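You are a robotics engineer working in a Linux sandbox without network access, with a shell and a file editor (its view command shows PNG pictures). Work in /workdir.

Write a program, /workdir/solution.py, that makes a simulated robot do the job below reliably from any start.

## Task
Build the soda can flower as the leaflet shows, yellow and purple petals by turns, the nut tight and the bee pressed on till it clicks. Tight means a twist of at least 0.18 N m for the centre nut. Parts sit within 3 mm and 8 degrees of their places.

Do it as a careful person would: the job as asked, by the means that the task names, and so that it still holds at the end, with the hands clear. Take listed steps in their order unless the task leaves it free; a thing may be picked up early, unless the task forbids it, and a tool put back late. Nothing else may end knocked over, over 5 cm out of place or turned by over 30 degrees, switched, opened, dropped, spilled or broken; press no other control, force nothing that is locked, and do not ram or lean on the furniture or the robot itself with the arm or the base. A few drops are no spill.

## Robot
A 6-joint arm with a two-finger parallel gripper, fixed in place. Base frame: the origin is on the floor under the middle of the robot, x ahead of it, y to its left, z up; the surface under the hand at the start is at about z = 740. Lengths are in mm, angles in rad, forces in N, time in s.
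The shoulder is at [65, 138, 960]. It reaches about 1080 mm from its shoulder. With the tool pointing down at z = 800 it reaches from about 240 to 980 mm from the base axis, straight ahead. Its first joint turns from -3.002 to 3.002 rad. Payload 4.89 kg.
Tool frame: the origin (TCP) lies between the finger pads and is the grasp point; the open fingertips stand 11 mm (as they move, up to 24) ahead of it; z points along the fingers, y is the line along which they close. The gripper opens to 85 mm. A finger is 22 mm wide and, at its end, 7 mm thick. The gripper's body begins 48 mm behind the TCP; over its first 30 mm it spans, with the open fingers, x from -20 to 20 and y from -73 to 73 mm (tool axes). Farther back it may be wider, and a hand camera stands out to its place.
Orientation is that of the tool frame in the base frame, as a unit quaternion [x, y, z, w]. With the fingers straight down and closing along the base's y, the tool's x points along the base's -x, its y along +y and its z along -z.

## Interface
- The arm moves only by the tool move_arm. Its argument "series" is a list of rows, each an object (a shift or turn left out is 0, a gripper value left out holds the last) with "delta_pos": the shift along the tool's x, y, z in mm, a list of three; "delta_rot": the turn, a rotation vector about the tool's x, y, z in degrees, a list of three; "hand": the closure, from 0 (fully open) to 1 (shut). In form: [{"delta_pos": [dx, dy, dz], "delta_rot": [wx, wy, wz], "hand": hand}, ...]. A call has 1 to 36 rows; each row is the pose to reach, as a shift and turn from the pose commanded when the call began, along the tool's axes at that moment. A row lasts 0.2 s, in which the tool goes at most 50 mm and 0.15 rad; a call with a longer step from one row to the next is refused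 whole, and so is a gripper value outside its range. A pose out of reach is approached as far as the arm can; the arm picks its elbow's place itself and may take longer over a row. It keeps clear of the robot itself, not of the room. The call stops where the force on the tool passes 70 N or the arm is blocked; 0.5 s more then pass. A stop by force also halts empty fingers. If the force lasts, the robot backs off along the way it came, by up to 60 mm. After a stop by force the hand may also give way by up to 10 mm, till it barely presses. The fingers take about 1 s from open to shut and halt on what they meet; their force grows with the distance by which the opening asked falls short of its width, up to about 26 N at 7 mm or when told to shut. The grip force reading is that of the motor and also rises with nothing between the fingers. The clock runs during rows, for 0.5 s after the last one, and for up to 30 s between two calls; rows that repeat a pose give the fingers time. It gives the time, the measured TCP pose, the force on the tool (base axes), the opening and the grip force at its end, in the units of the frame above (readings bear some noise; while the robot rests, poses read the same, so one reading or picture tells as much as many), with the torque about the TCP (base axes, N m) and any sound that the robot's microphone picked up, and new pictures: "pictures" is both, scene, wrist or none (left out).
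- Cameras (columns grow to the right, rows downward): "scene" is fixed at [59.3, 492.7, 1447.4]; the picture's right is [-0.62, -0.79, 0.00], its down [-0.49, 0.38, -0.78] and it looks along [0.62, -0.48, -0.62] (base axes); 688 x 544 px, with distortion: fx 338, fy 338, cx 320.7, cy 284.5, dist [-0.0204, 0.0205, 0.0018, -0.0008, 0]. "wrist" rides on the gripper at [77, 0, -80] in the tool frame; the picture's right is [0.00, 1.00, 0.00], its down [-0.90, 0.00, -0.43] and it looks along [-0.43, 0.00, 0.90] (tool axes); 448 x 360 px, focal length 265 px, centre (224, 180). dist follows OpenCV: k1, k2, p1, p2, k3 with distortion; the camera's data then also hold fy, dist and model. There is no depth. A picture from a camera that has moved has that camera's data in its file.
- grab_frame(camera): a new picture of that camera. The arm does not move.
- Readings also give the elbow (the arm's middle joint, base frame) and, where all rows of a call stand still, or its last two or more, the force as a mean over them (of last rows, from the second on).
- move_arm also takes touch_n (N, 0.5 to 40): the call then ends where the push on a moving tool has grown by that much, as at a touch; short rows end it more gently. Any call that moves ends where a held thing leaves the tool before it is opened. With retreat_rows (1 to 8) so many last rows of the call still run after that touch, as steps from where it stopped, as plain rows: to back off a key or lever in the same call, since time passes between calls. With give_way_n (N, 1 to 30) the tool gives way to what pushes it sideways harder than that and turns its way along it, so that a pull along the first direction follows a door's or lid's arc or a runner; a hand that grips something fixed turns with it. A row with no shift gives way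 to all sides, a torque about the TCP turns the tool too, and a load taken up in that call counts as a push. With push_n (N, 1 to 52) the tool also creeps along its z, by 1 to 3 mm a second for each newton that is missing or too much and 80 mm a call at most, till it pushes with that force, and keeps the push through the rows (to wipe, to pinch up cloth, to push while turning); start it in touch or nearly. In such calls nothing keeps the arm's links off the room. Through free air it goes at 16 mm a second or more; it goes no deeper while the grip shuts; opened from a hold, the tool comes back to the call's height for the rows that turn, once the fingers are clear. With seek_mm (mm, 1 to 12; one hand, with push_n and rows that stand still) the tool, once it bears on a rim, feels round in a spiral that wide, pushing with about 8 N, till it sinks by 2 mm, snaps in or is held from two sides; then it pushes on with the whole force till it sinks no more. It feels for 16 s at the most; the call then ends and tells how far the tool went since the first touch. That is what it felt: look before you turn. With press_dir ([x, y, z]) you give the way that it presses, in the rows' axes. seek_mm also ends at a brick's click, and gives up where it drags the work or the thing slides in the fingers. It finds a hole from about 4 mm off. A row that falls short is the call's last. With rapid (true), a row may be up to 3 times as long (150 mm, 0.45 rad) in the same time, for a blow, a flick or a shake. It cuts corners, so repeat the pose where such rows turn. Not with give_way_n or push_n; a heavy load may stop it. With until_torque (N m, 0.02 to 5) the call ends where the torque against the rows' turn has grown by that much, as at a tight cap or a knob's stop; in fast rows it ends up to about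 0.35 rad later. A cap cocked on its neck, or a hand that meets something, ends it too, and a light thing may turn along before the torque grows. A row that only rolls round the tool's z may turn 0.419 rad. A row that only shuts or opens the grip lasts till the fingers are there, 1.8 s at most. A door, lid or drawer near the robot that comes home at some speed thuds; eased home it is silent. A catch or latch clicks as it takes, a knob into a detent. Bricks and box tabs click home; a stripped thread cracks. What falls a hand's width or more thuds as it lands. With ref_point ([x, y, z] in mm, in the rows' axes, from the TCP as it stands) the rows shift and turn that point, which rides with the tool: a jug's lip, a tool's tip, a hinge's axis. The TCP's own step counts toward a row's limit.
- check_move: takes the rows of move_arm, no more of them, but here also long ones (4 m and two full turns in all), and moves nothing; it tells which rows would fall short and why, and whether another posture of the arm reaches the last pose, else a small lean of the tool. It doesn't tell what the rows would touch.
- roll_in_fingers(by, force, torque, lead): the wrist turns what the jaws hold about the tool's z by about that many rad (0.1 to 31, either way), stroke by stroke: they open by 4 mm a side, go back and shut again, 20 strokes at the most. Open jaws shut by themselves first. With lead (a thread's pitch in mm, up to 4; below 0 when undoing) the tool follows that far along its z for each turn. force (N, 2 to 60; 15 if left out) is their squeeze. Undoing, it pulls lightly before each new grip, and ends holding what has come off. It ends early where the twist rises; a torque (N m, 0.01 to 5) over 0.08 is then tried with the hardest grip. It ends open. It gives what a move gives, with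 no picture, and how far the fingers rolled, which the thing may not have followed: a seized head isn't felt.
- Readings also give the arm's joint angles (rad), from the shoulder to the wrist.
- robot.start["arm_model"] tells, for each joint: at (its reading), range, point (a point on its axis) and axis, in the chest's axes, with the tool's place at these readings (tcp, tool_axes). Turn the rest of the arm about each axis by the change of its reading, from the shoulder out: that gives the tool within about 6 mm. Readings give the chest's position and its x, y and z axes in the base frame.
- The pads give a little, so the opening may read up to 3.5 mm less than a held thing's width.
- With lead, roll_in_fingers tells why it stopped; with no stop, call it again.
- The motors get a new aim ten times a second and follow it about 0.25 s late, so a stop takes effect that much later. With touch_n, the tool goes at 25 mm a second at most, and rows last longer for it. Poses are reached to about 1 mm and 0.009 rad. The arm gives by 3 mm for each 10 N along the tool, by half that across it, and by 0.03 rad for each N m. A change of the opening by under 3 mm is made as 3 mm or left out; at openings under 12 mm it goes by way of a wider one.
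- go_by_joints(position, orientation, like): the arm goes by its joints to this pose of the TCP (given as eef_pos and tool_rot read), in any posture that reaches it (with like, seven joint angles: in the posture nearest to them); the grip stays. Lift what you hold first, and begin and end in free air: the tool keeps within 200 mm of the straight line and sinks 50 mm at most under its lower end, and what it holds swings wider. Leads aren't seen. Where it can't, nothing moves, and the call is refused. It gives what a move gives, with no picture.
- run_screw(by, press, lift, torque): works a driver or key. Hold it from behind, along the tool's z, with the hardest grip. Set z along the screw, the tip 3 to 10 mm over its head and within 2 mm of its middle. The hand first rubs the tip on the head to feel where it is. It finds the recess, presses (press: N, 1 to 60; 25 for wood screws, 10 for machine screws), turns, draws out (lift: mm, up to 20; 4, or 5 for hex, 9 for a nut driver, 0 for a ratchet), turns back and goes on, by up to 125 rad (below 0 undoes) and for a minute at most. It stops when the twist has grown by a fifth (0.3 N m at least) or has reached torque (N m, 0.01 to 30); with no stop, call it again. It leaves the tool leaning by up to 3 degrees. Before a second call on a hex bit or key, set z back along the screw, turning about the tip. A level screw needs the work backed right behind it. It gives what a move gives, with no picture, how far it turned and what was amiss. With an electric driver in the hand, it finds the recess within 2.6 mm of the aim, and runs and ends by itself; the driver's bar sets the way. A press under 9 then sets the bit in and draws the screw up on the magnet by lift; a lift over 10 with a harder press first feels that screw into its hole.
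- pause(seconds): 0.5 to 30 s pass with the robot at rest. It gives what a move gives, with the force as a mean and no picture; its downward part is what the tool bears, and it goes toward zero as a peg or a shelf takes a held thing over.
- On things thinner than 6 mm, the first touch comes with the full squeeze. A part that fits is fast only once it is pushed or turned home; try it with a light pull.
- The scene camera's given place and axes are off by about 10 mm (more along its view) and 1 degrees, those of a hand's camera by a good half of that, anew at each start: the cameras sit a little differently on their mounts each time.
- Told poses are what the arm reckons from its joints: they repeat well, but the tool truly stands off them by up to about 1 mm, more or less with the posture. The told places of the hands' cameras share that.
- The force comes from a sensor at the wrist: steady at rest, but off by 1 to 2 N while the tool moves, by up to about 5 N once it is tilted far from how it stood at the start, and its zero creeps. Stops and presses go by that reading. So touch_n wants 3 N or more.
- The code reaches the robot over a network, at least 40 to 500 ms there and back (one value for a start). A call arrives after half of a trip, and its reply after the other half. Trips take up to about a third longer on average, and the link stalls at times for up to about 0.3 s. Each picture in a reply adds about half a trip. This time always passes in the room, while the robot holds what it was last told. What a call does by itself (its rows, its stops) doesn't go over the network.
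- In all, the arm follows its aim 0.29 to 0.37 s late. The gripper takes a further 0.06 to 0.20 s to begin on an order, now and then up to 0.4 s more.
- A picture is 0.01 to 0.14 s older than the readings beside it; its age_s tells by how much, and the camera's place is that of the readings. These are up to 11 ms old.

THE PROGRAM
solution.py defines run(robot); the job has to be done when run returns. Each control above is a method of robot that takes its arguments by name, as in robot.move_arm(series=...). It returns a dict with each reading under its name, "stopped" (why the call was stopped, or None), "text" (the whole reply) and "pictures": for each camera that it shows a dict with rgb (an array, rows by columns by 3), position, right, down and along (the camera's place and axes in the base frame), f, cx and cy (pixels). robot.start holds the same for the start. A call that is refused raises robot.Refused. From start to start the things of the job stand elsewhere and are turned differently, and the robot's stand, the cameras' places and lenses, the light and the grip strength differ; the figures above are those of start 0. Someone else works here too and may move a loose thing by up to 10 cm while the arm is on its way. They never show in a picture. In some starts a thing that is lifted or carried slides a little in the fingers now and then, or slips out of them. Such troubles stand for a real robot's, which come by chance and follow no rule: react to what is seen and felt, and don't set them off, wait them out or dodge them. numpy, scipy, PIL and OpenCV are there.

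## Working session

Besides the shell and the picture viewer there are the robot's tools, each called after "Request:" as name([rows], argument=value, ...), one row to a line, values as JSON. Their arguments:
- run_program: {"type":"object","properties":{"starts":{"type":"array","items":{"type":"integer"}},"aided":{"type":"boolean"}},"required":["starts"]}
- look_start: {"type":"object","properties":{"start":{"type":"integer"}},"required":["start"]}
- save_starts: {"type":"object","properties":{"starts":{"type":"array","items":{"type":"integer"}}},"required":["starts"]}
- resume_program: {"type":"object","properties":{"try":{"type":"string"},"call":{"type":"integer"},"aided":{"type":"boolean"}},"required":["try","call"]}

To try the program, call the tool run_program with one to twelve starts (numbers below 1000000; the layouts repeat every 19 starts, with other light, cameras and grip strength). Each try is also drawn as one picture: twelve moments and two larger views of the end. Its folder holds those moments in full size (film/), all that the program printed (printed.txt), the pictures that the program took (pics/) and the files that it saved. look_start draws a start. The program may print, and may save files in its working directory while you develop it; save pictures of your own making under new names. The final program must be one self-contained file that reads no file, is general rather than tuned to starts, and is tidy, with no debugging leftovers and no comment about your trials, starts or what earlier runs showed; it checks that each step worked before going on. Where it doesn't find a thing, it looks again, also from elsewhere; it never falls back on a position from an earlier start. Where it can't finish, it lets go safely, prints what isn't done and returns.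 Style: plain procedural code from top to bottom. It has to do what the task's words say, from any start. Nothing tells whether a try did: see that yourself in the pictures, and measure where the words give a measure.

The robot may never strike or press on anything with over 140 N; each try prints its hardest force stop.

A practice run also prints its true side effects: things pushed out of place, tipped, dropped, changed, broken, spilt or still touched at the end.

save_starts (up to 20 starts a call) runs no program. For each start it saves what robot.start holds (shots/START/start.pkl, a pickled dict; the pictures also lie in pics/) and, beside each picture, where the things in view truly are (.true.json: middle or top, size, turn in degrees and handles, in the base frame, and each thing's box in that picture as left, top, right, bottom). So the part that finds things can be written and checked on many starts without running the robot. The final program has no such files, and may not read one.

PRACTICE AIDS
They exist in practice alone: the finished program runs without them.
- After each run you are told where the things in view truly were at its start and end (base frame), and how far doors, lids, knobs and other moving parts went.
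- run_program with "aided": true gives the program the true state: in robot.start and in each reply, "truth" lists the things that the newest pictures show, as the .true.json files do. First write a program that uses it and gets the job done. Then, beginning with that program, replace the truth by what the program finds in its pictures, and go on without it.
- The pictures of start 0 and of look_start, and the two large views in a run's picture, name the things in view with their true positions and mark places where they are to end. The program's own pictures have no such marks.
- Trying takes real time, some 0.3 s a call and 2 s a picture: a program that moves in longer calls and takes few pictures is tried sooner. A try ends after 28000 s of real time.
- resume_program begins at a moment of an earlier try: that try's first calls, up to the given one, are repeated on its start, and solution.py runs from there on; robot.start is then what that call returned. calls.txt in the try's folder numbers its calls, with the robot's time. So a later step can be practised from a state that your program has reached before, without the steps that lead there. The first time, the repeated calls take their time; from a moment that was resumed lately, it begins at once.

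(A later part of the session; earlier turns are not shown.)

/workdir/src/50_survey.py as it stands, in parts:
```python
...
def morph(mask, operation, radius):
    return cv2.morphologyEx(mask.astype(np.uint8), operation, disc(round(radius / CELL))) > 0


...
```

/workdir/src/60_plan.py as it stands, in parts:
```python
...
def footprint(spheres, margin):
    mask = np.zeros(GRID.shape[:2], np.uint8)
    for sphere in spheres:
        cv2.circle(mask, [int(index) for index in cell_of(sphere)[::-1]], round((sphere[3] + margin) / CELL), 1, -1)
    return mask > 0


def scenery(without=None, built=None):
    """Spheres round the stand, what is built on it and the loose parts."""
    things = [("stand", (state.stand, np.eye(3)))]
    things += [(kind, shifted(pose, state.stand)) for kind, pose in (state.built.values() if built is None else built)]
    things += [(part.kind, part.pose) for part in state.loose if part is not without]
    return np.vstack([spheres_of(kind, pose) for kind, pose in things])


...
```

```bash
cd /workdir && cat src/50_survey.py src/60_plan.py dev.py t1.py t3.py
```

```text
# ---------------------------------------------------------------- finding the parts

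CELL = 6.0
GRID = np.stack(np.meshgrid(np.arange(180, 1230, CELL), np.arange(-860, 600, CELL), [TABLE_Z], indexing="ij"), -1)[:, :, 0]
NEEDED = {"stand": 1, "hub": 1, "spacer": 3, "leaves": 2, "calyx": 1, "dome": 1, "nut": 1, "bee": 1, "yellow": 5, "purple": 5}
PETALS = ("yellow", "purple")
FLAT = np.array([1.0, 1.0, 0.0, 0.0, 0.0, 1.0])


def cell_of(point):
    index = np.round((np.asarray(point)[:2] - GRID[0, 0, :2]) / CELL).astype(int)
    return tuple(np.clip(index, 0, np.array(GRID.shape[:2]) - 1))


def morph(mask, operation, radius):
    return cv2.morphologyEx(mask.astype(np.uint8), operation, disc(round(radius / CELL))) > 0


def map_table(views):
    """Maps where the table is, where it is bare, and where wood, paper or something big stands on it."""
    labels = np.array([labels_at(view, GRID) for view in views])
    seen = np.maximum((labels != HIDDEN).sum(0), 1)
    bare = morph(among(labels, "table").sum(0) > 0.2 * seen, cv2.MORPH_OPEN, 6)
    _, patches, stats, _ = cv2.connectedComponentsWithStats(bare.astype(np.uint8))
    bare = patches == 1 + stats[1:, cv2.CC_STAT_AREA].argmax()
    corners = cv2.boxPoints(cv2.minAreaRect(cv2.findNonZero(bare.astype(np.uint8))))
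    top = cv2.fillConvexPoly(np.zeros(bare.shape, np.uint8), np.round(corners).astype(np.int32), 1) > 0
    covered = top & ~morph(bare, cv2.MORPH_OPEN, 12)
    big = morph(morph(covered, cv2.MORPH_OPEN, 80), cv2.MORPH_DILATE, 36) & covered
    wood = sum(among(labels_at(view, GRID + 19 * UP), "wood") for view in views) > 0.55 * seen
    state.table = SimpleNamespace(top=top, bare=bare, big=big, wood=wood, white=among(labels, "white grey").sum(0) > 0.5 * seen)


def views_of(point, views, count=4):
    """The nearest views that show the point and what is round it."""
    showing = [view for view in views if np.mean(labels_at(view, point + ring(25, 0, 6)) != HIDDEN) > 0.8]
    return sorted(showing, key=lambda view: np.linalg.norm(view.eye - point))[:count]


def seeds_for(kind, views):
    """Places on the table where patches of the part's colours lie."""
    near_table = morph(state.table.bare, cv2.MORPH_DILATE, 72) & ~state.table.big
    seeds = []
    for names, height, least, most in SHAPES[kind].seeds:
        points = np.array([point for view in views for point in blobs(view, names, TABLE_Z + height, least, most)
                           if near_table[cell_of(point)] and angle_between(view.eye - point, UP) < 50])
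        while len(points):
            near = np.linalg.norm(points[:, None] - points, axis=2) < 8 + np.sqrt(least) / 6
            group = near[near.sum(1).argmax()]
            seeds.append(points[group].mean(0))
            points = points[~group]
    return seeds


def middle_of(kind, pose):
    """The point of a part that its patch of colour is centred on."""
    return pose[0] + pose[1] @ ([38, 0, 12] if kind in PETALS else [0, 0, 2] if kind == "lying" else [0, 0, 0])


def search_part(kind, seed, views):
    """The best match for a part near the seed, from the colours alone."""
    shape = SHAPES[kind]
    if kind in PETALS:
        turns = [(attitude(yaw, pitch), z) for yaw in range(0, 360, 12) for pitch, z in ((3, 31), (4, 22), (22, 10), (42, -2))]
        spread = [2.5, 2.5, 2.5, 5, 5, 4]
    elif kind == "lying":
        turns = [(attitude(yaw, 0, 90), 14) for yaw in range(0, 360, 15)]
        spread = [2, 2, 0.5, 0, 0, 6]
    else:
        turns = [(attitude(yaw), 0) for yaw in np.arange(0, shape.period or 1, 3 if kind == "hub" else 12)]
        spread = [3, 3, 0, 0, 0, 5 if shape.period else 0]
    guesses = [(level(seed, TABLE_Z + z) + shift - middle_of(kind, (0, R)), R)
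               for R, z in turns for shift in [0 * UP, *ring(4.5, 0, 6), *ring(9, 0, 10)]]
    return search_pose(shape.marks, guesses, views, spread)


def measure_part(kind, pose, views):
    """Fits a loose part to the views; gives how sure the fit is, and the pose."""
    shape = SHAPES[kind]
    if kind in PETALS:
        spread = [4, 4, 3, 5, 5, 6]
    else:
        spread = [4, 4, 0.3, 0.01, 0.01, 6 if kind in ("hub", "bee", "lying") else 0.01]
    share, pose = fit_pose(shape.outline, pose, views, spread, reaches=(3, 2, 1.5))
    return pose_match(shape.marks, pose, views) ** 2 * (0.5 + 0.5 * share), pose


def find_parts(kind, views, least):
    """All parts of a kind that the views show, the surest first."""
    found = []
    for seed in seeds_for(kind, views):
        near = views_of(seed, views)
        score, pose = search_part(kind, seed, near) if near else (0, None)
        if score ** 2 > least:
            score, pose = measure_part(kind, pose, near)
            found.append(SimpleNamespace(kind=kind, score=score, pose=pose))
    parts = []
    for part in sorted(found, key=lambda part: -part.score):
        if part.score > least and all(apart(middle_of(kind, part.pose), middle_of(kind, other.pose)) > 18 for other in parts):
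            parts.append(part)
    return parts


# ---------------------------------------------------------------- calibration

def calibrate(views, hub):
    """Finds how the camera really sits on the hand from the hub's slots, seen from all sides."""
    def hub_pose(x):
        return hub.pose[0] + [x[6], x[7], 0.0], turn([0, 0, x[8]]) @ hub.pose[1]

    points, tangents = hub_outline(UP)
    sightings = []
    for view in views:
        score, pose = search_part("hub", hub.pose[0], [view])
        share, (p, R) = fit_pose(hub_outline, pose, [view], [5, 5, 15, 1, 1, 3], reaches=(2.5, 2, 1.5))
        if score > 0.6 and share > 0.6:
            R = R @ turn([0, 0, -36 * round(heading(hub.pose[1].T @ R[:, 0]) / 36)])
            pixels, normals, weight = edges_near(view, points @ R.T + p, tangents @ R.T, 1.5)
            sightings.append((view, pixels, normals, weight * (labels_at(view, points @ R.T + p) != HIDDEN)))

    def misfit(x):
        p, R = hub_pose(x)
        errors = [x[:6] / [8, 8, 12, 0.7, 0.7, 0.7]]
        for view, pixels, normals, weight in sightings:
            place_camera(view, x[:6])
            errors.append(((project(view, points @ R.T + p) - pixels) * normals).sum(1) * weight)
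        return np.concatenate(errors)

    result = least_squares(misfit, np.r_[state.mount, 0, 0, 0], loss="soft_l1", f_scale=0.5)
    state.mount, hub.pose = result.x[:6], hub_pose(result.x)
    return len(sightings), np.median(abs(result.fun))


# ---------------------------------------------------------------- keeping clear

ROOMY = 10.0


def spheres_of(kind, pose):
    bulk = np.array(SHAPES[kind].bulk, float)
    return np.column_stack([bulk[:, :3] @ pose[1].T + pose[0], bulk[:, 3]])


def footprint(spheres, margin):
    mask = np.zeros(GRID.shape[:2], np.uint8)
    for sphere in spheres:
        cv2.circle(mask, [int(index) for index in cell_of(sphere)[::-1]], round((sphere[3] + margin) / CELL), 1, -1)
    return mask > 0


def scenery(without=None, built=None):
    """Spheres round the stand, what is built on it and the loose parts."""
    things = [("stand", (state.stand, np.eye(3)))]
    things += [(kind, shifted(pose, state.stand)) for kind, pose in (state.built.values() if built is None else built)]
    things += [(part.kind, part.pose) for part in state.loose if part is not without]
    return np.vstack([spheres_of(kind, pose) for kind, pose in things])


def map_obstacles():
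    """Fills racks, leaning leaflets, the wall and all unknown things with points."""
    table = state.table
    solid = table.top & ~table.bare
    rack = morph(solid & table.wood & ~table.big, cv2.MORPH_OPEN, 6)
    for part in state.loose:
        rack &= part.kind in PETALS or ~footprint(spheres_of(part.kind, part.pose), 8 if part.kind == "lying" else 14)
    other = morph(solid & ~footprint(scenery(), 14) & ~morph(rack, cv2.MORPH_DILATE, 18), cv2.MORPH_OPEN, 12)
    paper = other & table.big & (cv2.blur(table.white.astype(np.float32), (9, 9)) > 0.25)
    height = np.where(other, 910.0, np.where(rack, 758.0, 0.0))
    depth = np.zeros(paper.shape[1])
    for row in range(len(paper)):
        depth = (depth + CELL) * other[row]
        height[row] = np.where(paper[row], np.minimum(TABLE_Z + 1.8 * depth, 1020), height[row])
    wall = np.nonzero(table.bare.any(1))[0].max() + 2
    height[wall:wall + 1] = 1400
    tops = np.column_stack([GRID[height > 0][:, :2], height[height > 0]])
    rim = height - cv2.erode(height, np.ones((3, 3), np.uint8)) > 15
    sides = [GRID[rim & (height > z)] + (z - TABLE_Z) * UP for z in range(750, 1400, 10)]
    state.obstacles = cKDTree(np.vstack([tops, *sides, [(0, 0, 0)]]))


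def hand_spheres(gap):
    """Spheres round the hand in the tool frame; the first twelve are the fingertips."""
    half, tip = gap / 2, fingertip(gap)
    spheres = [(x, s * (half + 3.5), tip - z, 3.5) for s in (-1, 1) for x in (-7.5, 0, 7.5) for z in (3.5, 11)]
    for s in (-1, 1):
        spheres += [(x, s * (half + 7), tip - 22, 7) for x in (-5, 5)]
        spheres += [(0, s * (half + 12), tip - 38, 13), (0, s * max(half + 16, 38), -38, 18),
                    (0, s * (40 + 0.15 * gap), -62, 22), (0, s * 18, -68, 22)]
    return np.array(spheres + [(0, 0, z, 42) for z in (-112, -145, -180, -212)] + [(82, 0, -92, 27), (52, 0, -104, 20)])


def clearance(pose, gap, spheres, load=None):
    """Room in mm round hand, wrist and load at a tool pose; below zero where it collides or is out of reach."""
    p, R = pose
    _, last, spare, links = arm_posture(p, R)
    if spare < 0 or abs(last) > 172:
        return -1000.0
    body = hand_spheres(gap) if load is None else np.vstack([hand_spheres(gap), load])
    centres = np.vstack([p + body[:, :3] @ R.T, links])
    room = np.minimum(state.obstacles.query(centres, distance_upper_bound=120)[0], centres[:, 2] - TABLE_Z)
    room = np.minimum(room, (cdist(centres, spheres[:, :3]) - spheres[:, 3]).min(1)) - np.r_[body[:, 3], [60] * len(links)]
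    room[:12] = np.where(room[:12] < 2, 4 * room[:12] + 4, room[:12] + 10)
    return room.min()


def within_reach(pose, z, pull=0.0):
    """The pose lifted to the height z and drawn towards the robot until the arm reaches it."""
    inward = -unit(level(pose[0] - state.shoulder, 0))
    p = level(pose[0], max(z, pose[0][2])) + pull * inward
    for _ in range(25):
        if arm_posture(p, pose[1])[2] < 12:
            p = p + 12 * inward
    return p, pose[1]


def travel(goal, gap=None, look=False):
    """Goes to a tool pose by the first way that has room; tells whether the arm got there."""
    start, spheres = state.aim, scenery()
    width = max(finger_gap(), gap or 0)
    load = spheres_of(state.load.kind, state.load.held) if state.load else None
    wanted = min(18, clearance(start, width, spheres, load) - 1, clearance(goal, width, spheres, load) - 1)
    ways = [[]] + [[within_reach(start, z, pull), within_reach(goal, z, pull)]
                   for pull in (0, 60, 160) for z in (max(start[0][2], goal[0][2], 880), 1010, 1070)]
    best_room, best_poses = -np.inf, None
    for way in ways:
        corners = [start] + [via for via in way if min(np.linalg.norm(via[0] - end[0]) for end in (start, goal)) > 3] + [goal]
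        legs = list(zip(corners, corners[1:]))
        room = min(clearance(pose, width, spheres, load) for leg in legs for pose in poses_between(*leg, step=18))
        if room > best_room:
            best_room, best_poses = room, [pose for leg in legs for pose in poses_between(*leg) + [leg[1]]]
        if room >= wanted:
            break
    if best_room < min(wanted, 0) - 3:
        raise Stuck("the arm has no free way")
    return run_poses(best_poses, gap=gap, look=look)


def roomiest(options, room_of):
    """Of (penalty, choice) pairs the choice with the least penalty, counting lack of room as one too."""
    best_cost, best = np.inf, None
    for penalty, choice in sorted(options, key=lambda option: option[0]):
        if penalty >= best_cost:
            break
        room = room_of(choice)
        if room > 0 and penalty + 3 * max(0.0, ROOMY - room) < best_cost:
            best_cost, best = penalty + 3 * max(0.0, ROOMY - room), choice
    return best, best_cost


def viewpoint(target, towards_eye, distance, gap=85):
    """A free tool pose whose camera looks at the target from about this direction."""
    options = []
    for yaw in range(-180, 180, 20):
        for pitch in (-30, -18, -6, 6, 18):
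            R = downward(yaw, pitch)
            back = -R @ CAMERA_AXES[:, 2]
            for extra in (0, 50, 110):
                penalty = angle_between(back, towards_eye) + 0.15 * extra + 0.04 * swing(R, state.aim[1])
                options.append((penalty, (target + (distance + extra) * back - R @ CAMERA_AT, R)))
    spheres = scenery()
    return roomiest(options, lambda pose: clearance(pose, gap, spheres) - 10)[0]


# ---------------------------------------------------------------- the flower's plan

STACK = [("spacer", 52), ("leaves", 68), ("spacer", 80), ("leaves", 96), ("spacer", 108), ("calyx", 124), ("hub", 140)]
SEATS = {"dome": 153.5, "nut": 167.5, "bee": 184.0}


def slot_pose(index, hub):
    return compose(hub, (SLOT_RADIUS * spoke(36 * index) + HUB_THICK * UP, attitude(36 * index)))


def whole_flower():
    """All parts up to the petals at their places, relative to the stand."""
    stack = [(kind, (z * UP, attitude(state.axis))) for kind, z in STACK]
    return stack + [(PETALS[index % 2], slot_pose(index, stack[-1][1])) for index in range(10)]


def hub_pose():
    return shifted(state.built["hub"][1], state.stand)


def places_for(kind):
    """The poses on the flower that the part may take now, each with its name."""
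    if kind in PETALS:
        return [(index, slot_pose(index, hub_pose())) for index in range(PETALS.index(kind), 10, 2) if index not in state.built]
    yaw = heading(hub_pose()[1][:, 0]) if "hub" in state.built else state.axis
    period = 72 if kind == "bee" else SHAPES[kind].period or 12
    return [(kind, (level(state.stand, STEM_TOP + 5), attitude(yaw + offset))) for offset in range(0, 360, period)]


def grips_for(part):
    """Tool poses in the part's frame by which it can be taken, each with a penalty."""
    shape = SHAPES[part.kind]
    tip = fingertip(shape.width)
    if is_lying(part):
        up = np.array([0.0, np.sign(part.pose[1][2, 1]), 0.0])
        grips = []
        for lean in (25, 12, 0, 35):
            z = -np.cos(np.radians(lean)) * up - np.sin(np.radians(lean)) * UP
            wide = np.cos(np.radians(lean)) * UP - np.sin(np.radians(lean)) * up
            point = 7.5 * UP + np.interp(lean, [0, 25, 45], [-4.5, -1.5, 3]) * up + 11 * wide
            grips += [(abs(lean - 25) / 4, (point - tip * z, np.column_stack([s * wide, np.cross(z, s * wide), z]))) for s in (-1, 1)]
        return grips
    if part.kind in PETALS:
        yaws = [(side + offset, abs(offset) / 3 + side / 12) for side in (0, 180) for offset in (0, -12, 12, -24, 24)]
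    elif part.kind == "leaves":
        yaws = [(side + offset, abs(offset) / 3) for side in (0, 180) for offset in (0, -15, 15, -30, 30)]
    elif part.kind == "bee":
        yaws = [(0, 0), (180, 0)]
    else:
        yaws = [(yaw, 0) for yaw in range(0, 360, 12)]
    grips = []
    for pitch in (0, -10, 10, -20, 20):
        point = (shape.tips + max(0.0, 11 * np.sin(np.radians(abs(pitch))) - 1)) * UP
        for yaw, penalty in yaws:
            R = downward(yaw, pitch)
            grips.append((penalty + abs(pitch) * (1.0 if part.kind in PETALS else 2.5), (point - tip * R[:, 2], R)))
    return grips


def is_lying(part):
    return part.kind == "lying" or part.kind in PETALS and abs(part.pose[1][2, 1]) > 0.75


def grip_room(part, grip, spheres):
    tool = compose(part.pose, grip)
    return min(clearance(backed(tool, distance), SHAPES[part.kind].opening, spheres) for distance in (0, 15, 35, 60))


def place_room(kind, tool, spheres):
    gap = SHAPES[kind].opening if kind in PETALS else SHAPES[kind].width
    return min(clearance(shifted(tool, height * UP), gap, spheres) for height in (1, 30))


def choose_grip(part, places=None, built=None):
    """The best grip that has room on the table and, if places are given, at one of them; and its cost."""
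    spheres = scenery(part, built)

    def room_of(grip):
        room = grip_room(part, grip, spheres)
        if room > 0 and places and not any(place_room(part.kind, compose(pose, grip), spheres) > 0 for _, pose in places):
            return -1.0
        return room

    def awkwardness(grip):
        return abs(arm_posture(*compose(part.pose, grip))[1]) / 60

    return roomiest([(penalty + awkwardness(grip), grip) for penalty, grip in grips_for(part)], room_of)


def free_spot(part):
    """The nearest bare place on the table with plenty of room, well away from the flower."""
    bare = state.table.bare & ~footprint(scenery(part), 0)
    room = cv2.distanceTransform(np.pad(bare, 1).astype(np.uint8), cv2.DIST_L2, 5)[1:-1, 1:-1] * CELL
    reach = np.hypot(GRID[..., 0], GRID[..., 1])
    cost = np.linalg.norm(GRID - part.pose[0], axis=2) + 12 * np.maximum(0, 105 - room)
    cost += 12 * np.maximum(0, 290 - np.linalg.norm(GRID - state.stand, axis=2)) + 12 * np.maximum(0, abs(reach - 620) - 190)
    return GRID.reshape(-1, 3)[np.where(room > 45, cost, np.inf).argmin()]


import glob,sys,time,pickle
for f in sorted(glob.glob('/workdir/src/[0-9]*.py')): exec(compile(open(f).read(),f,'exec'))
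from tl import ld,sheet
PAL=np.uint8([(120,150,120),(255,255,255),(160,160,170),(230,180,120),(255,240,0),(0,200,0),(170,0,220),(110,50,20),(255,90,40),(0,0,0),(0,0,120)])
def pal(v):
    l=v.labels; im=PAL[np.log2(np.maximum(l&1023,1)).astype(int)].copy(); im[l&1024>0]//=2; im[l==HIDDEN]=(0,0,120); return im
def load(s,names=None):
    R=[ld(f'/workdir/data/{s}/s{k}.pkl') for k in range(15)]
    state.tint=table_tint([r['pictures']['wrist']['rgb'] for r in R[:10]]); state.mount=np.zeros(6)
    state.shoulder=np.array([60,0,960.])
    return [take_view(r) for r in R]
def rgb(v): return v.smooth.clip(0,255).astype(np.uint8)
def crop(v,p,outl=(),half=60,s=3,img=None):
    c=project(v,np.array(p,float)); im=cv2.getRectSubPix(rgb(v) if img is None else img,(2*half,2*half),tuple(map(float,c)))
    im=cv2.resize(im,None,fx=s,fy=s,interpolation=cv2.INTER_CUBIC)
    for o,pose in outl:
        for u,w in (project(v,visible_outline(o,pose,v)[0])-c+half)*s-.5: cv2.circle(im,(int(round(u)),int(round(w))),1,(255,0,0),-1)
    return im
exec(open('/workdir/dev.py').read())
np.set_printoptions(precision=2,suppress=True,linewidth=200)
out={}
for s in map(int,sys.argv[1:]) if sys.argv[1:] else range(19):
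    t=time.time(); V=load(s); map_table(V)
    hub=find_parts('hub',V,0.3)[0]
    H=[take_view(ld(f'data/{s}/h{j}.pkl')) for j in range(3)]
    r=calibrate(H+views_of(hub.pose[0],V,5),hub)
    for v in V: place_camera(v,state.mount)
    map_table(V)
    T=ld(f'data/{s}/T.pkl'); th=[t for t in T if 'hub' in t['name']][0]
    print(s,r[0],round(r[1],2),end=' ')
    F={}
    for k,n in {**NEEDED,'lying':1}.items():
        P=find_parts(k,V,0.2); F[k]=P
        sc=[p.score for p in P]+[0]*9
        print(k[:3],'%d/%d'%(100*sc[n-1],100*sc[n]),end=' ')
    print(round(time.time()-t,1))
    out[s]=(state.mount.copy(),F)
pickle.dump(out,open('found.pkl','wb'))
exec(open('/workdir/dev.py').read())
out=ld('found.pkl'); ims=[]
for s in map(int,sys.argv[1:]) if sys.argv[1:] else range(19):
    m,F=out[s]; V=load(s)
    for v in V: place_camera(v,m)
    map_table(V); state.stand=level(F['stand'][0].pose[0],740); state.built={}; state.load=None
    state.loose=[p for k,n in NEEDED.items() if k!='stand' for p in F[k][:n] if p.score>.6]
    miss=10-sum(p.kind in PETALS for p in state.loose)
    L=[p for p in find_parts('lying',V,.3) if all(apart(p.pose[0],q.pose[0])>20 for q in state.loose)]
    state.loose+=L[:miss]
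    t=time.time(); map_obstacles(); state.axis=arm_posture(state.stand+200*UP,downward())[0]+18
    o=[]
    for p in state.loose:
        late=p.kind in('yellow','purple','dome','nut','bee')
        g,c=choose_grip(p,None,whole_flower() if late else whole_flower()[:6]); g0,c0=choose_grip(p)
        if c>8: o.append('%s(%d,%d) %.0f/%.0f'%(p.kind[:3],*p.pose[0][:2],c,c0))
    print(s,miss,[round(p.score,2) for p in L[:3]],*o,round(time.time()-t,1))
    im=np.zeros(GRID.shape,np.uint8); im[state.table.bare]=(60,90,60)
    P=state.obstacles.data; P=P[np.argsort(P[:,2])]; I=np.round((P[:,:2]-GRID[0,0,:2])/CELL).astype(int).clip(0,np.array(GRID.shape[:2])-1)
    im[I[:,0],I[:,1]]=cv2.applyColorMap(((P[:,2]-740)/300*255).clip(0,255).astype(np.uint8)[None],cv2.COLORMAP_JET)[0][:,::-1]
    im[footprint(scenery(),0)]=(255,255,255); ims.append(im)
sheet(ims,5,'v/a.png',1.4,True,list(range(19)))
```

View /workdir/start0/pics/000_scene.png

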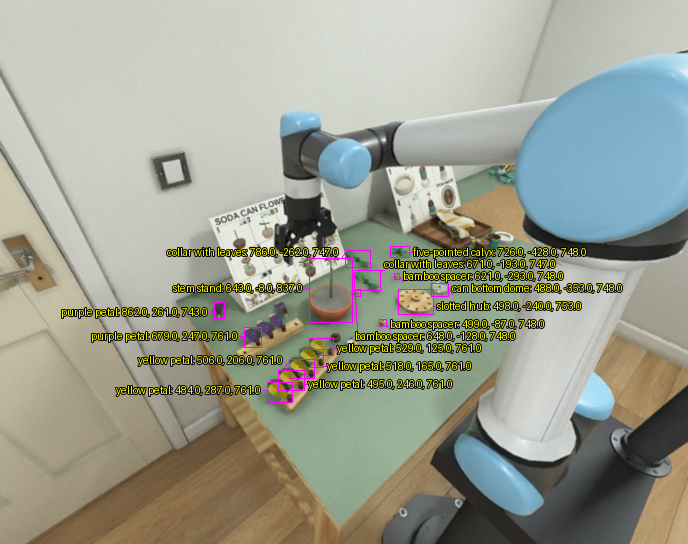

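```bash
cd /workdir && cat tl.py mos.py src/exp_survey.py src/exp_util.py; ls runs runs/016* | head -60; ls v
```

```text
import pickle,numpy as np,cv2,json
def ld(p): return pickle.load(open(p,'rb'))
def ray(c,u,v):
    d=np.array(c['along'])+np.array(c['right'])*(u-c['cx'])/c['f']+np.array(c['down'])*(v-c['cy'])/c['f']; return d/np.linalg.norm(d)
def onz(c,u,v,z):
    d=ray(c,u,v); return c['position']+d*(z-c['position'][2])/d[2]
def tri(obs):
    A=np.zeros((3,3));b=np.zeros(3)
    for c,u,v in obs:
        d=ray(c,u,v);M=np.eye(3)-np.outer(d,d);A+=M;b+=M@c['position']
    p=np.linalg.solve(A,b)
    return p,[float(np.linalg.norm(np.cross(p-c['position'],ray(c,u,v)))) for c,u,v in obs]
def proj(c,P):
    d=np.asarray(P,float)-c['position']; z=d@c['along']
    return np.stack([c['cx']+c['f']*(d@c['right'])/z,c['cy']+c['f']*(d@c['down'])/z],-1)
def sheet(ims,ncol,path,s=1,rot=False,labels=None):
    o=[]
    for k,i in enumerate(ims):
        i=i[...,::-1]
        if rot: i=i[::-1,::-1]
        i=cv2.resize(np.ascontiguousarray(i),None,fx=s,fy=s,interpolation=cv2.INTER_CUBIC if s>1 else cv2.INTER_AREA)
        if labels: cv2.putText(i,str(labels[k]),(3,14),0,0.5,(0,0,255),1)
        o.append(i)
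    while len(o)%ncol: o.append(o[0]*0)
    cv2.imwrite(path,np.vstack([np.hstack(o[j:j+ncol]) for j in range(0,len(o),ncol)]))
def ortho(c,centre,half,res,z,yaw=0):
    g=np.arange(-half,half,res)+res/2
    X,Y=np.meshgrid(g,-g); a=np.radians(yaw)
    P=np.stack([centre[0]+X*np.cos(a)-Y*np.sin(a),centre[1]+X*np.sin(a)+Y*np.cos(a),X*0+z],-1)
    uv=proj(c,P).astype(np.float32)
    return cv2.remap(c['rgb'],uv[...,0],uv[...,1],cv2.INTER_CUBIC)
from scipy.spatial.transform import Rotation as Rot
_a=np.arcsin(0.43)
CR=np.array([[0,1,0],[-np.cos(_a),0,-np.sin(_a)],[-np.sin(_a),0,np.cos(_a)]]).T
X13=np.array([-0.718,2.607,11.45,-0.0055,-0.0067,-0.0084])
def fix(r,x=X13):
    c=r['pictures']['wrist']; R=np.stack([c['right'],c['down'],c['along']],1)
    p=np.array(r['eef_pos'])+R@CR.T@np.array([77,0,-80.])
    R2=R@Rot.from_rotvec(x[3:6]).as_matrix()
    return dict(c,position=p+R@x[:3],right=R2[:,0],down=R2[:,1],along=R2[:,2])
def plane(c,o,ex,ey,hx,hy,res,grid=5):
    o,ex,ey=map(np.array,(o,ex,ey))
    X,Y=np.meshgrid(np.arange(hx[0],hx[1],res)+res/2,np.arange(hy[1],hy[0],-res)-res/2)
    uv=proj(c,o+X[...,None]*ex+Y[...,None]*ey).astype(np.float32)
    im=cv2.remap(c['rgb'],uv[...,0],uv[...,1],cv2.INTER_CUBIC)
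    if grid:
        for gx in range(int(np.ceil(hx[0]/grid)),int(hx[1]/grid)+1):
            for gy in range(int(np.ceil(hy[0]/grid)),int(hy[1]/grid)+1):
                cv2.circle(im,(int((gx*grid-hx[0])/res),int((hy[1]-gy*grid)/res)),3 if gx==0 and gy==0 else 1,(255,0,0) if gx%2==0 and gy%2==0 else (0,0,255),-1)
    return im
from tl import *
import sys
def fmask():
    m=np.ones((360,448),np.uint8)
    cv2.fillPoly(m,[np.array([[0,360],[0,318],[8,300],[72,228],[122,228],[122,262],[62,360]]),np.array([[448,360],[448,318],[440,300],[376,228],[326,228],[326,262],[386,360]])],0)
    return m
def mosaic(s,res=1.6,z=750):
    xs=np.arange(1120,230,-res); ys=np.arange(520,-800,-res)
    Y,X=np.meshgrid(ys,xs); P=np.stack([X,Y,X*0+z],-1)
    best=np.full(X.shape,1e9); out=np.zeros(X.shape+(3,),np.uint8)
    m=fmask()
    for k in range(15):
        c=ld(f'data/{s}/s{k}.pkl')['pictures']['wrist']
        uv=proj(c,P).astype(np.float32)
        ok=cv2.remap(m,uv[...,0],uv[...,1],cv2.INTER_NEAREST)>0
        d=np.hypot(X-c['position'][0],Y-c['position'][1])+1e9*~ok
        im=cv2.remap(c['rgb'],uv[...,0],uv[...,1],cv2.INTER_LINEAR)
        w=d<best; out[w]=im[w]; best=np.minimum(best,d)
    return out
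if __name__=='__main__':
    S=[int(a) for a in sys.argv[1:]]
    sheet([mosaic(s) for s in S],2,'v/a.png',1,False,S)

def run(robot):
    begin(robot)
    k=0
    views=[(410,y,-12) for y in (280,80,-120,-320,-520)]+[(570,y,-12) for y in (-520,-320,-120,80,280)]+[(690,280,3),(700,80,3),(700,-120,3),(690,-320,3),(660,-520,8)]
    move(level(state.aim[0],1060))
    T={}
    for x,y,pitch in views:
        R=downward(0,pitch)
        ok=move(np.array([x,y,1130.])-R@CAMERA_AT,R,look=True); ok or print('short',k); save('s%d'%k); k+=1
        for t in state.reply.get('truth',[]): T[tuple(t['centre'])]=t
    hub=[t for t in T.values() if 'hub' in t['name']][0]['centre']
    stem=[t for t in T.values() if 'stand' in t['name']][0]['centre']
    y0=heading(hub)
    for j,(yaw,pitch,d) in enumerate([(0,-10,300),(-70,0,290),(70,0,290)]):
        p,R=vpose(level(hub,754),d,y0+yaw,pitch); p[2]=max(p[2],990)
        move(p,R,look=True); save('h%d'%j)
    move(level(state.aim[0],1010))
    for j,(yaw,pitch,d) in enumerate([(50,10,190),(-50,10,190)]):
        p,R=vpose(level(stem,925),d,yaw,pitch)
        move(p,R,look=True); save('t%d'%j)
    pickle.dump(list(T.values()),open('T.pkl','wb'))
import pickle
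def begin(robot):
    state.robot=robot
    state.shoulder=np.array(robot.start["chest position"])+[60,0,0]
    take_reply(robot.start)
def save(name): pickle.dump(dict(state.reply),open(name+'.pkl','wb'))
def say(tag):
    r=state.reply; print(tag,r['eef_pos'],r['wrist_force'],r['wrist_torque'],'gap',r['finger_gap'],r['gripper_force'],(r['stopped'] or '')[:150].replace('the force on the tool changed by as much as was asked; the commanded pose now lies on the row\'s line, as far along as the tool got','TOUCH'),[l for l in r['text'].split('\n') if l.split(':')[0] not in ('time_s','eef_pos','tool_rot','wrist_force','wrist_torque','finger_gap','gripper_force','joint angles','elbow','chest position','chest axes',"joints allow a turn about the tool's z of") and not l.startswith('stopped in row')])
def up(z=1000): return move(level(state.aim[0],z))
def vpose(t,d,yaw=0,pitch=0):
    R=downward(yaw,pitch); return np.array(t,float)-R@CAMERA_AXES[:,2]*d-R@CAMERA_AT,R
def truth(tag,near=None,cam='scene'):
    r=state.robot.grab_frame(camera=cam)
    print(tag,r.get('time_s'),[(t['name'][:8],t['centre'],t['yaw'],t['tilt']) for t in r.get('truth',[]) if ('petal' in t['name'] or 'hub' in t['name'] or 'stand' in t['name'] or 'dome' in t['name']) and t['centre'][2]>780])
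runs:
002_start1
003_start0
004_start13
005_start13
006_start13
007_start13
008_start13
009_start13
010_start13
011_start13
012_start13
013_start13
014_start13
016_start0
016_start1
016_start2
016_start3
016_start4
016_start5
016_start6
016_start7
016_start8
016_start9
017_start10
017_start11
017_start12
017_start13
017_start14
017_start15
017_start16
017_start17
017_start18

runs/016_start0:
T.pkl
calls.txt
film
film.png
h0.pkl
h1.pkl
h2.pkl
pics
printed.txt
s0.pkl
s1.pkl
s10.pkl
s11.pkl
s12.pkl
s13.pkl
s14.pkl
s2.pkl
s3.pkl
s4.pkl
s5.pkl
s6.pkl
s7.pkl
s8.pkl
s9.pkl
solution.py
a.png
b.png
c.png
sc0.png
sc12.png
sc16.png
sc4.png
sc8.png
wr0.png
wr12.png
```

```bash
cd /workdir && python3 mos.py 8 18 5 14
```

```text
(no output)
```

View /workdir/v/a.png

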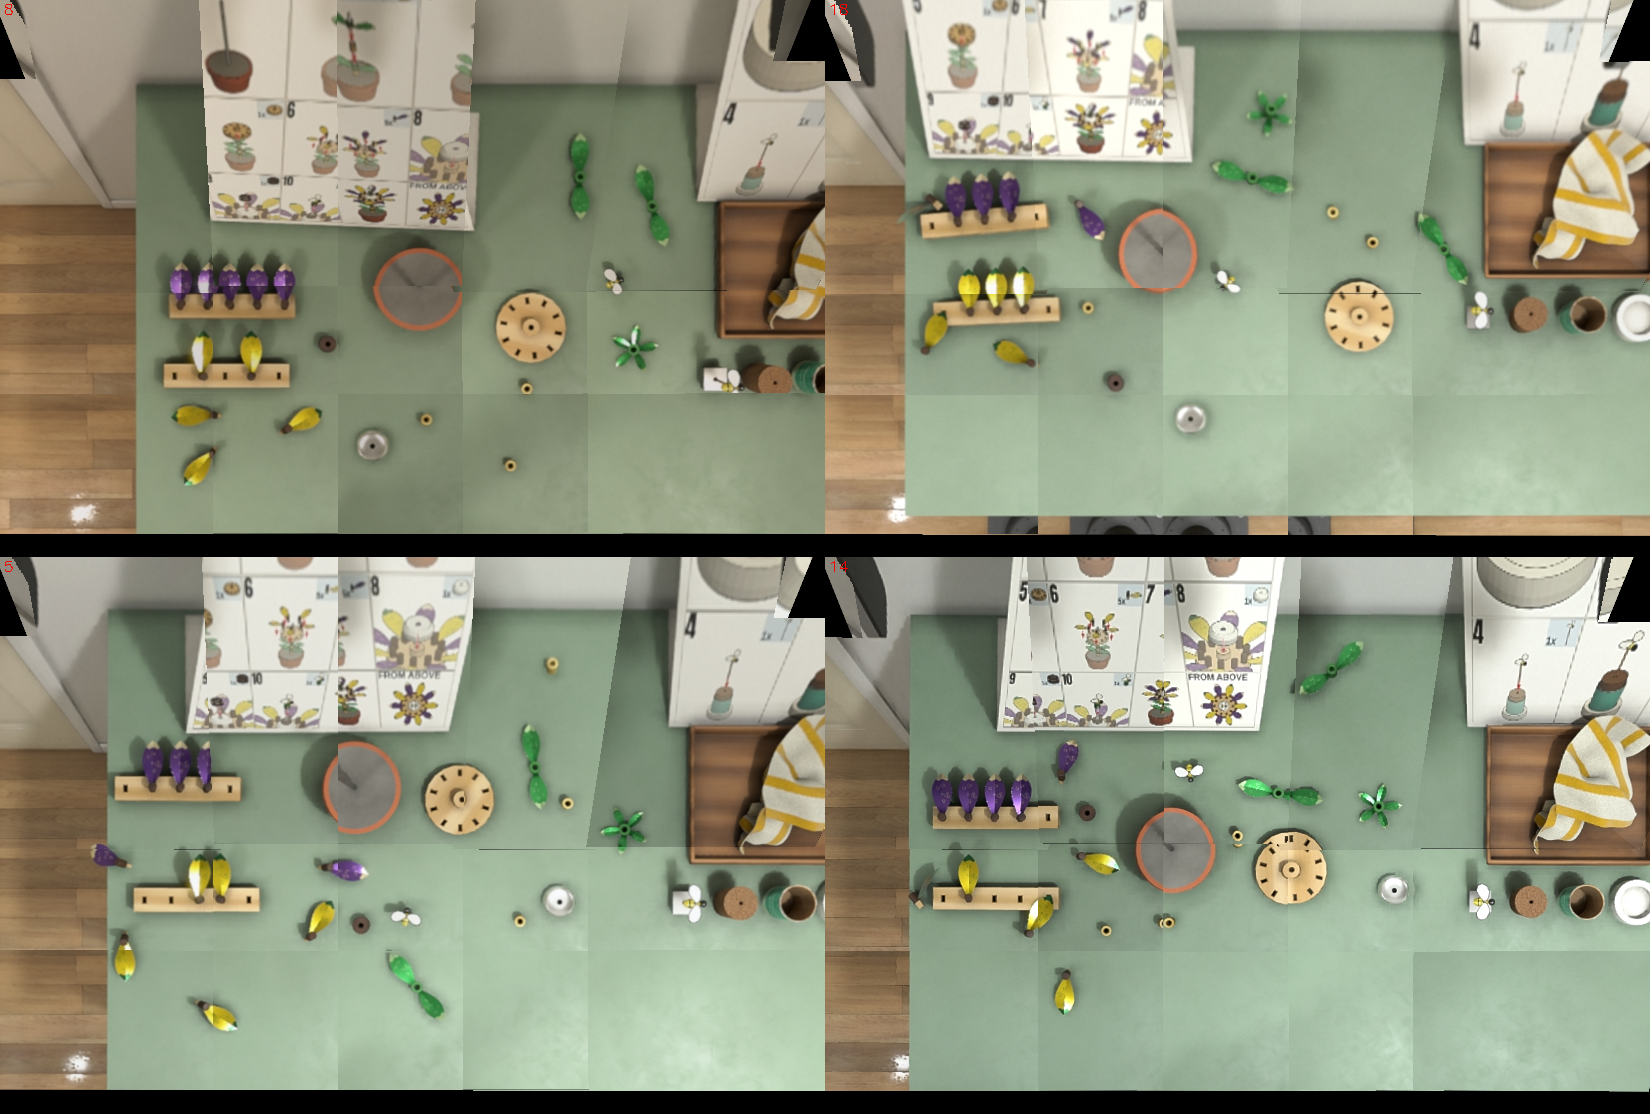

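```bash
cd /workdir && df -h . | tail -1 && python3 - <<'E'
import re
p='src/60_plan.py'; s=open(p).read()
s=s.replace("""    other = morph(solid & ~footprint(scenery(), 14) & ~morph(rack, cv2.MORPH_DILATE, 18), cv2.MORPH_OPEN, 12)
""","""    other = solid & ~footprint(scenery(), 14) & ~morph(rack, cv2.MORPH_DILATE, 18)
    slim = morph(other & table.white & ~morph(table.big, cv2.MORPH_DILATE, 18), cv2.MORPH_OPEN, 6)
    other = morph(other, cv2.MORPH_OPEN, 12) | morph(slim, cv2.MORPH_DILATE, 18)
""")
open(p,'w').write(s)
E
python3 t3.py | cut -c1-150
```

```text
/dev/vda        252G  2.0G   80G   3% /
0 0 [np.float64(0.34), np.float64(0.31)] nut(541,59) 50/0 pur(648,162) 8/0 pur(711,114) 25/0 pur(836,273) 11/11 0.6
1 0 [] cal(994,-244) 50/50 pur(769,175) 24/0 0.6
2 0 [] lea(910,-383) 26/26 cal(854,-574) 50/50 nut(654,-141) 48/0 bee(692,-299) 26/1 pur(688,-34) 24/0 0.7
3 0 [] nut(559,-77) 25/0 pur(694,68) 41/1 0.7
4 0 [np.float64(0.4)] pur(626,3) 24/0 0.5
5 0 [] spa(946,-362) 25/25 yel(405,199) 12/12 pur(624,2) 59/1 0.5
6 0 [np.float64(0.36), np.float64(0.35)] yel(578,-31) 9/2 pur(646,11) 15/1 0.5
7 0 [] spa(851,-521) 25/25 dom(592,-283) 16/0 nut(519,-115) 25/0 bee(789,-134) inf/0 pur(766,194) 17/17 0.7
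8 0 [] 0.5
9 1 [np.float64(0.53)] cal(829,-493) 25/25 0.6
10 0 [np.float64(0.35), np.float64(0.35)] lea(900,-405) 26/26 pur(869,34) 56/1 0.6
11 1 [np.float64(0.66)] nut(397,11) 36/0 yel(515,27) 57/0 0.7
12 0 [np.float64(0.31)] lea(963,-187) 26/26 nut(583,86) 25/0 bee(562,-14) 10/0 0.6
13 0 [np.float64(0.31)] lea(724,-111) 11/1 nut(515,36) 20/0 pur(572,77) 44/1 pur(798,296) 10/10 0.6
14 1 [np.float64(0.55), np.float64(0.35)] lea(943,-280) 25/25 nut(703,108) 26/0 bee(768,-55) inf/0 yel(641,122) 48/2 0.7
15 0 [] bee(627,-67) inf/1 pur(730,68) 14/0 0.5
16 0 [] lea(923,-341) 31/31 bee(480,-299) 72/0 0.5
17 0 [] lea(949,-380) 51/51 yel(746,26) 25/3 pur(837,29) 30/1 0.6
18 1 [np.float64(0.42), np.float64(0.32)] bee(671,-120) inf/14 pur(800,119) 38/2 lyi(800,349) inf/inf 0.6
```

View /workdir/v/a.png

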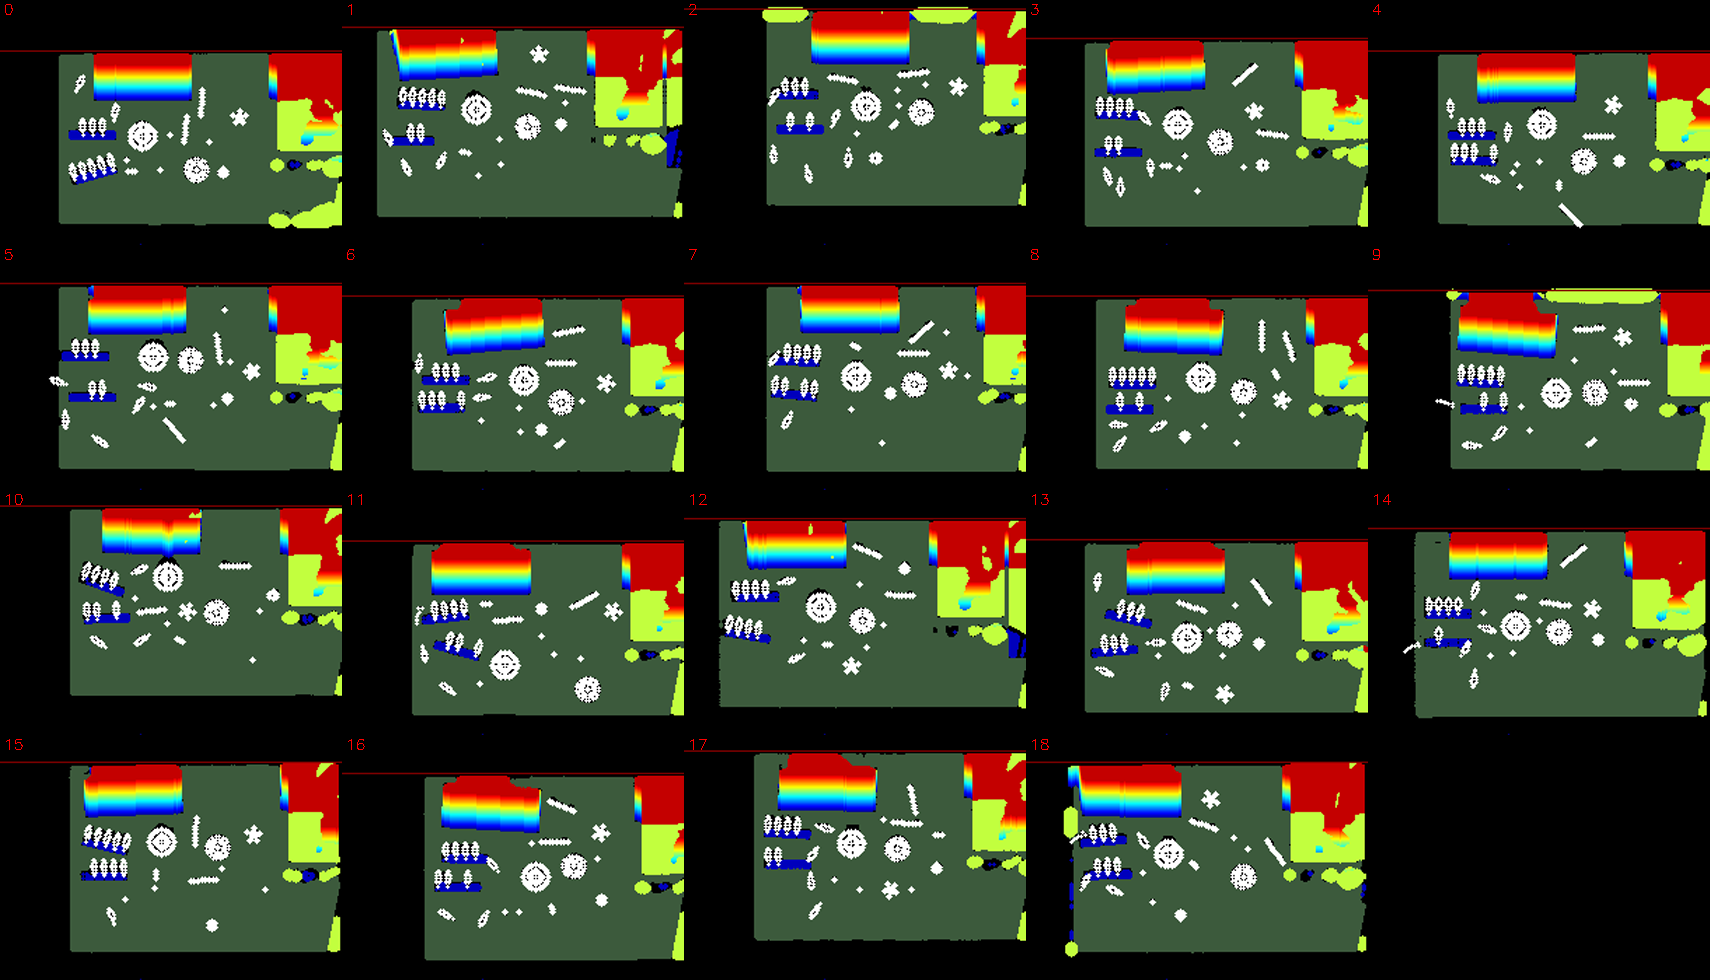

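```bash
cd /workdir && python3 - <<'E'
p='src/60_plan.py'; s=open(p).read()
s=s.replace("""    slim = morph(other & table.white & ~morph(table.big, cv2.MORPH_DILATE, 18), cv2.MORPH_OPEN, 6)
""","""    near_clutter = morph(table.big & table.wood, cv2.MORPH_DILATE, 150) & ~morph(table.big, cv2.MORPH_DILATE, 18)
    slim = morph(other & near_clutter, cv2.MORPH_OPEN, 6)
""")
s=s.replace("""    solid = table.top & ~table.bare
""","""    solid = (morph(table.bare, cv2.MORPH_CLOSE, 90) | table.big) & ~table.bare
""")
open(p,'w').write(s)
E
sed -i "s/sheet(ims,5,'v\/a.png',1.4/sheet(ims,5,'v\/a.png',1.0/" t3.py; python3 t3.py | cut -c1-150 | tail -3
```

```text
16 0 [] lea(923,-341) 31/31 bee(480,-299) 72/0 yel(468,-22) 13/13 0.4
17 0 [] lea(949,-380) 51/51 yel(746,26) 25/3 pur(837,29) 30/1 0.5
18 1 [np.float64(0.42), np.float64(0.32)] bee(671,-120) inf/14 pur(800,119) 38/2 lyi(800,349) inf/inf 0.5
```

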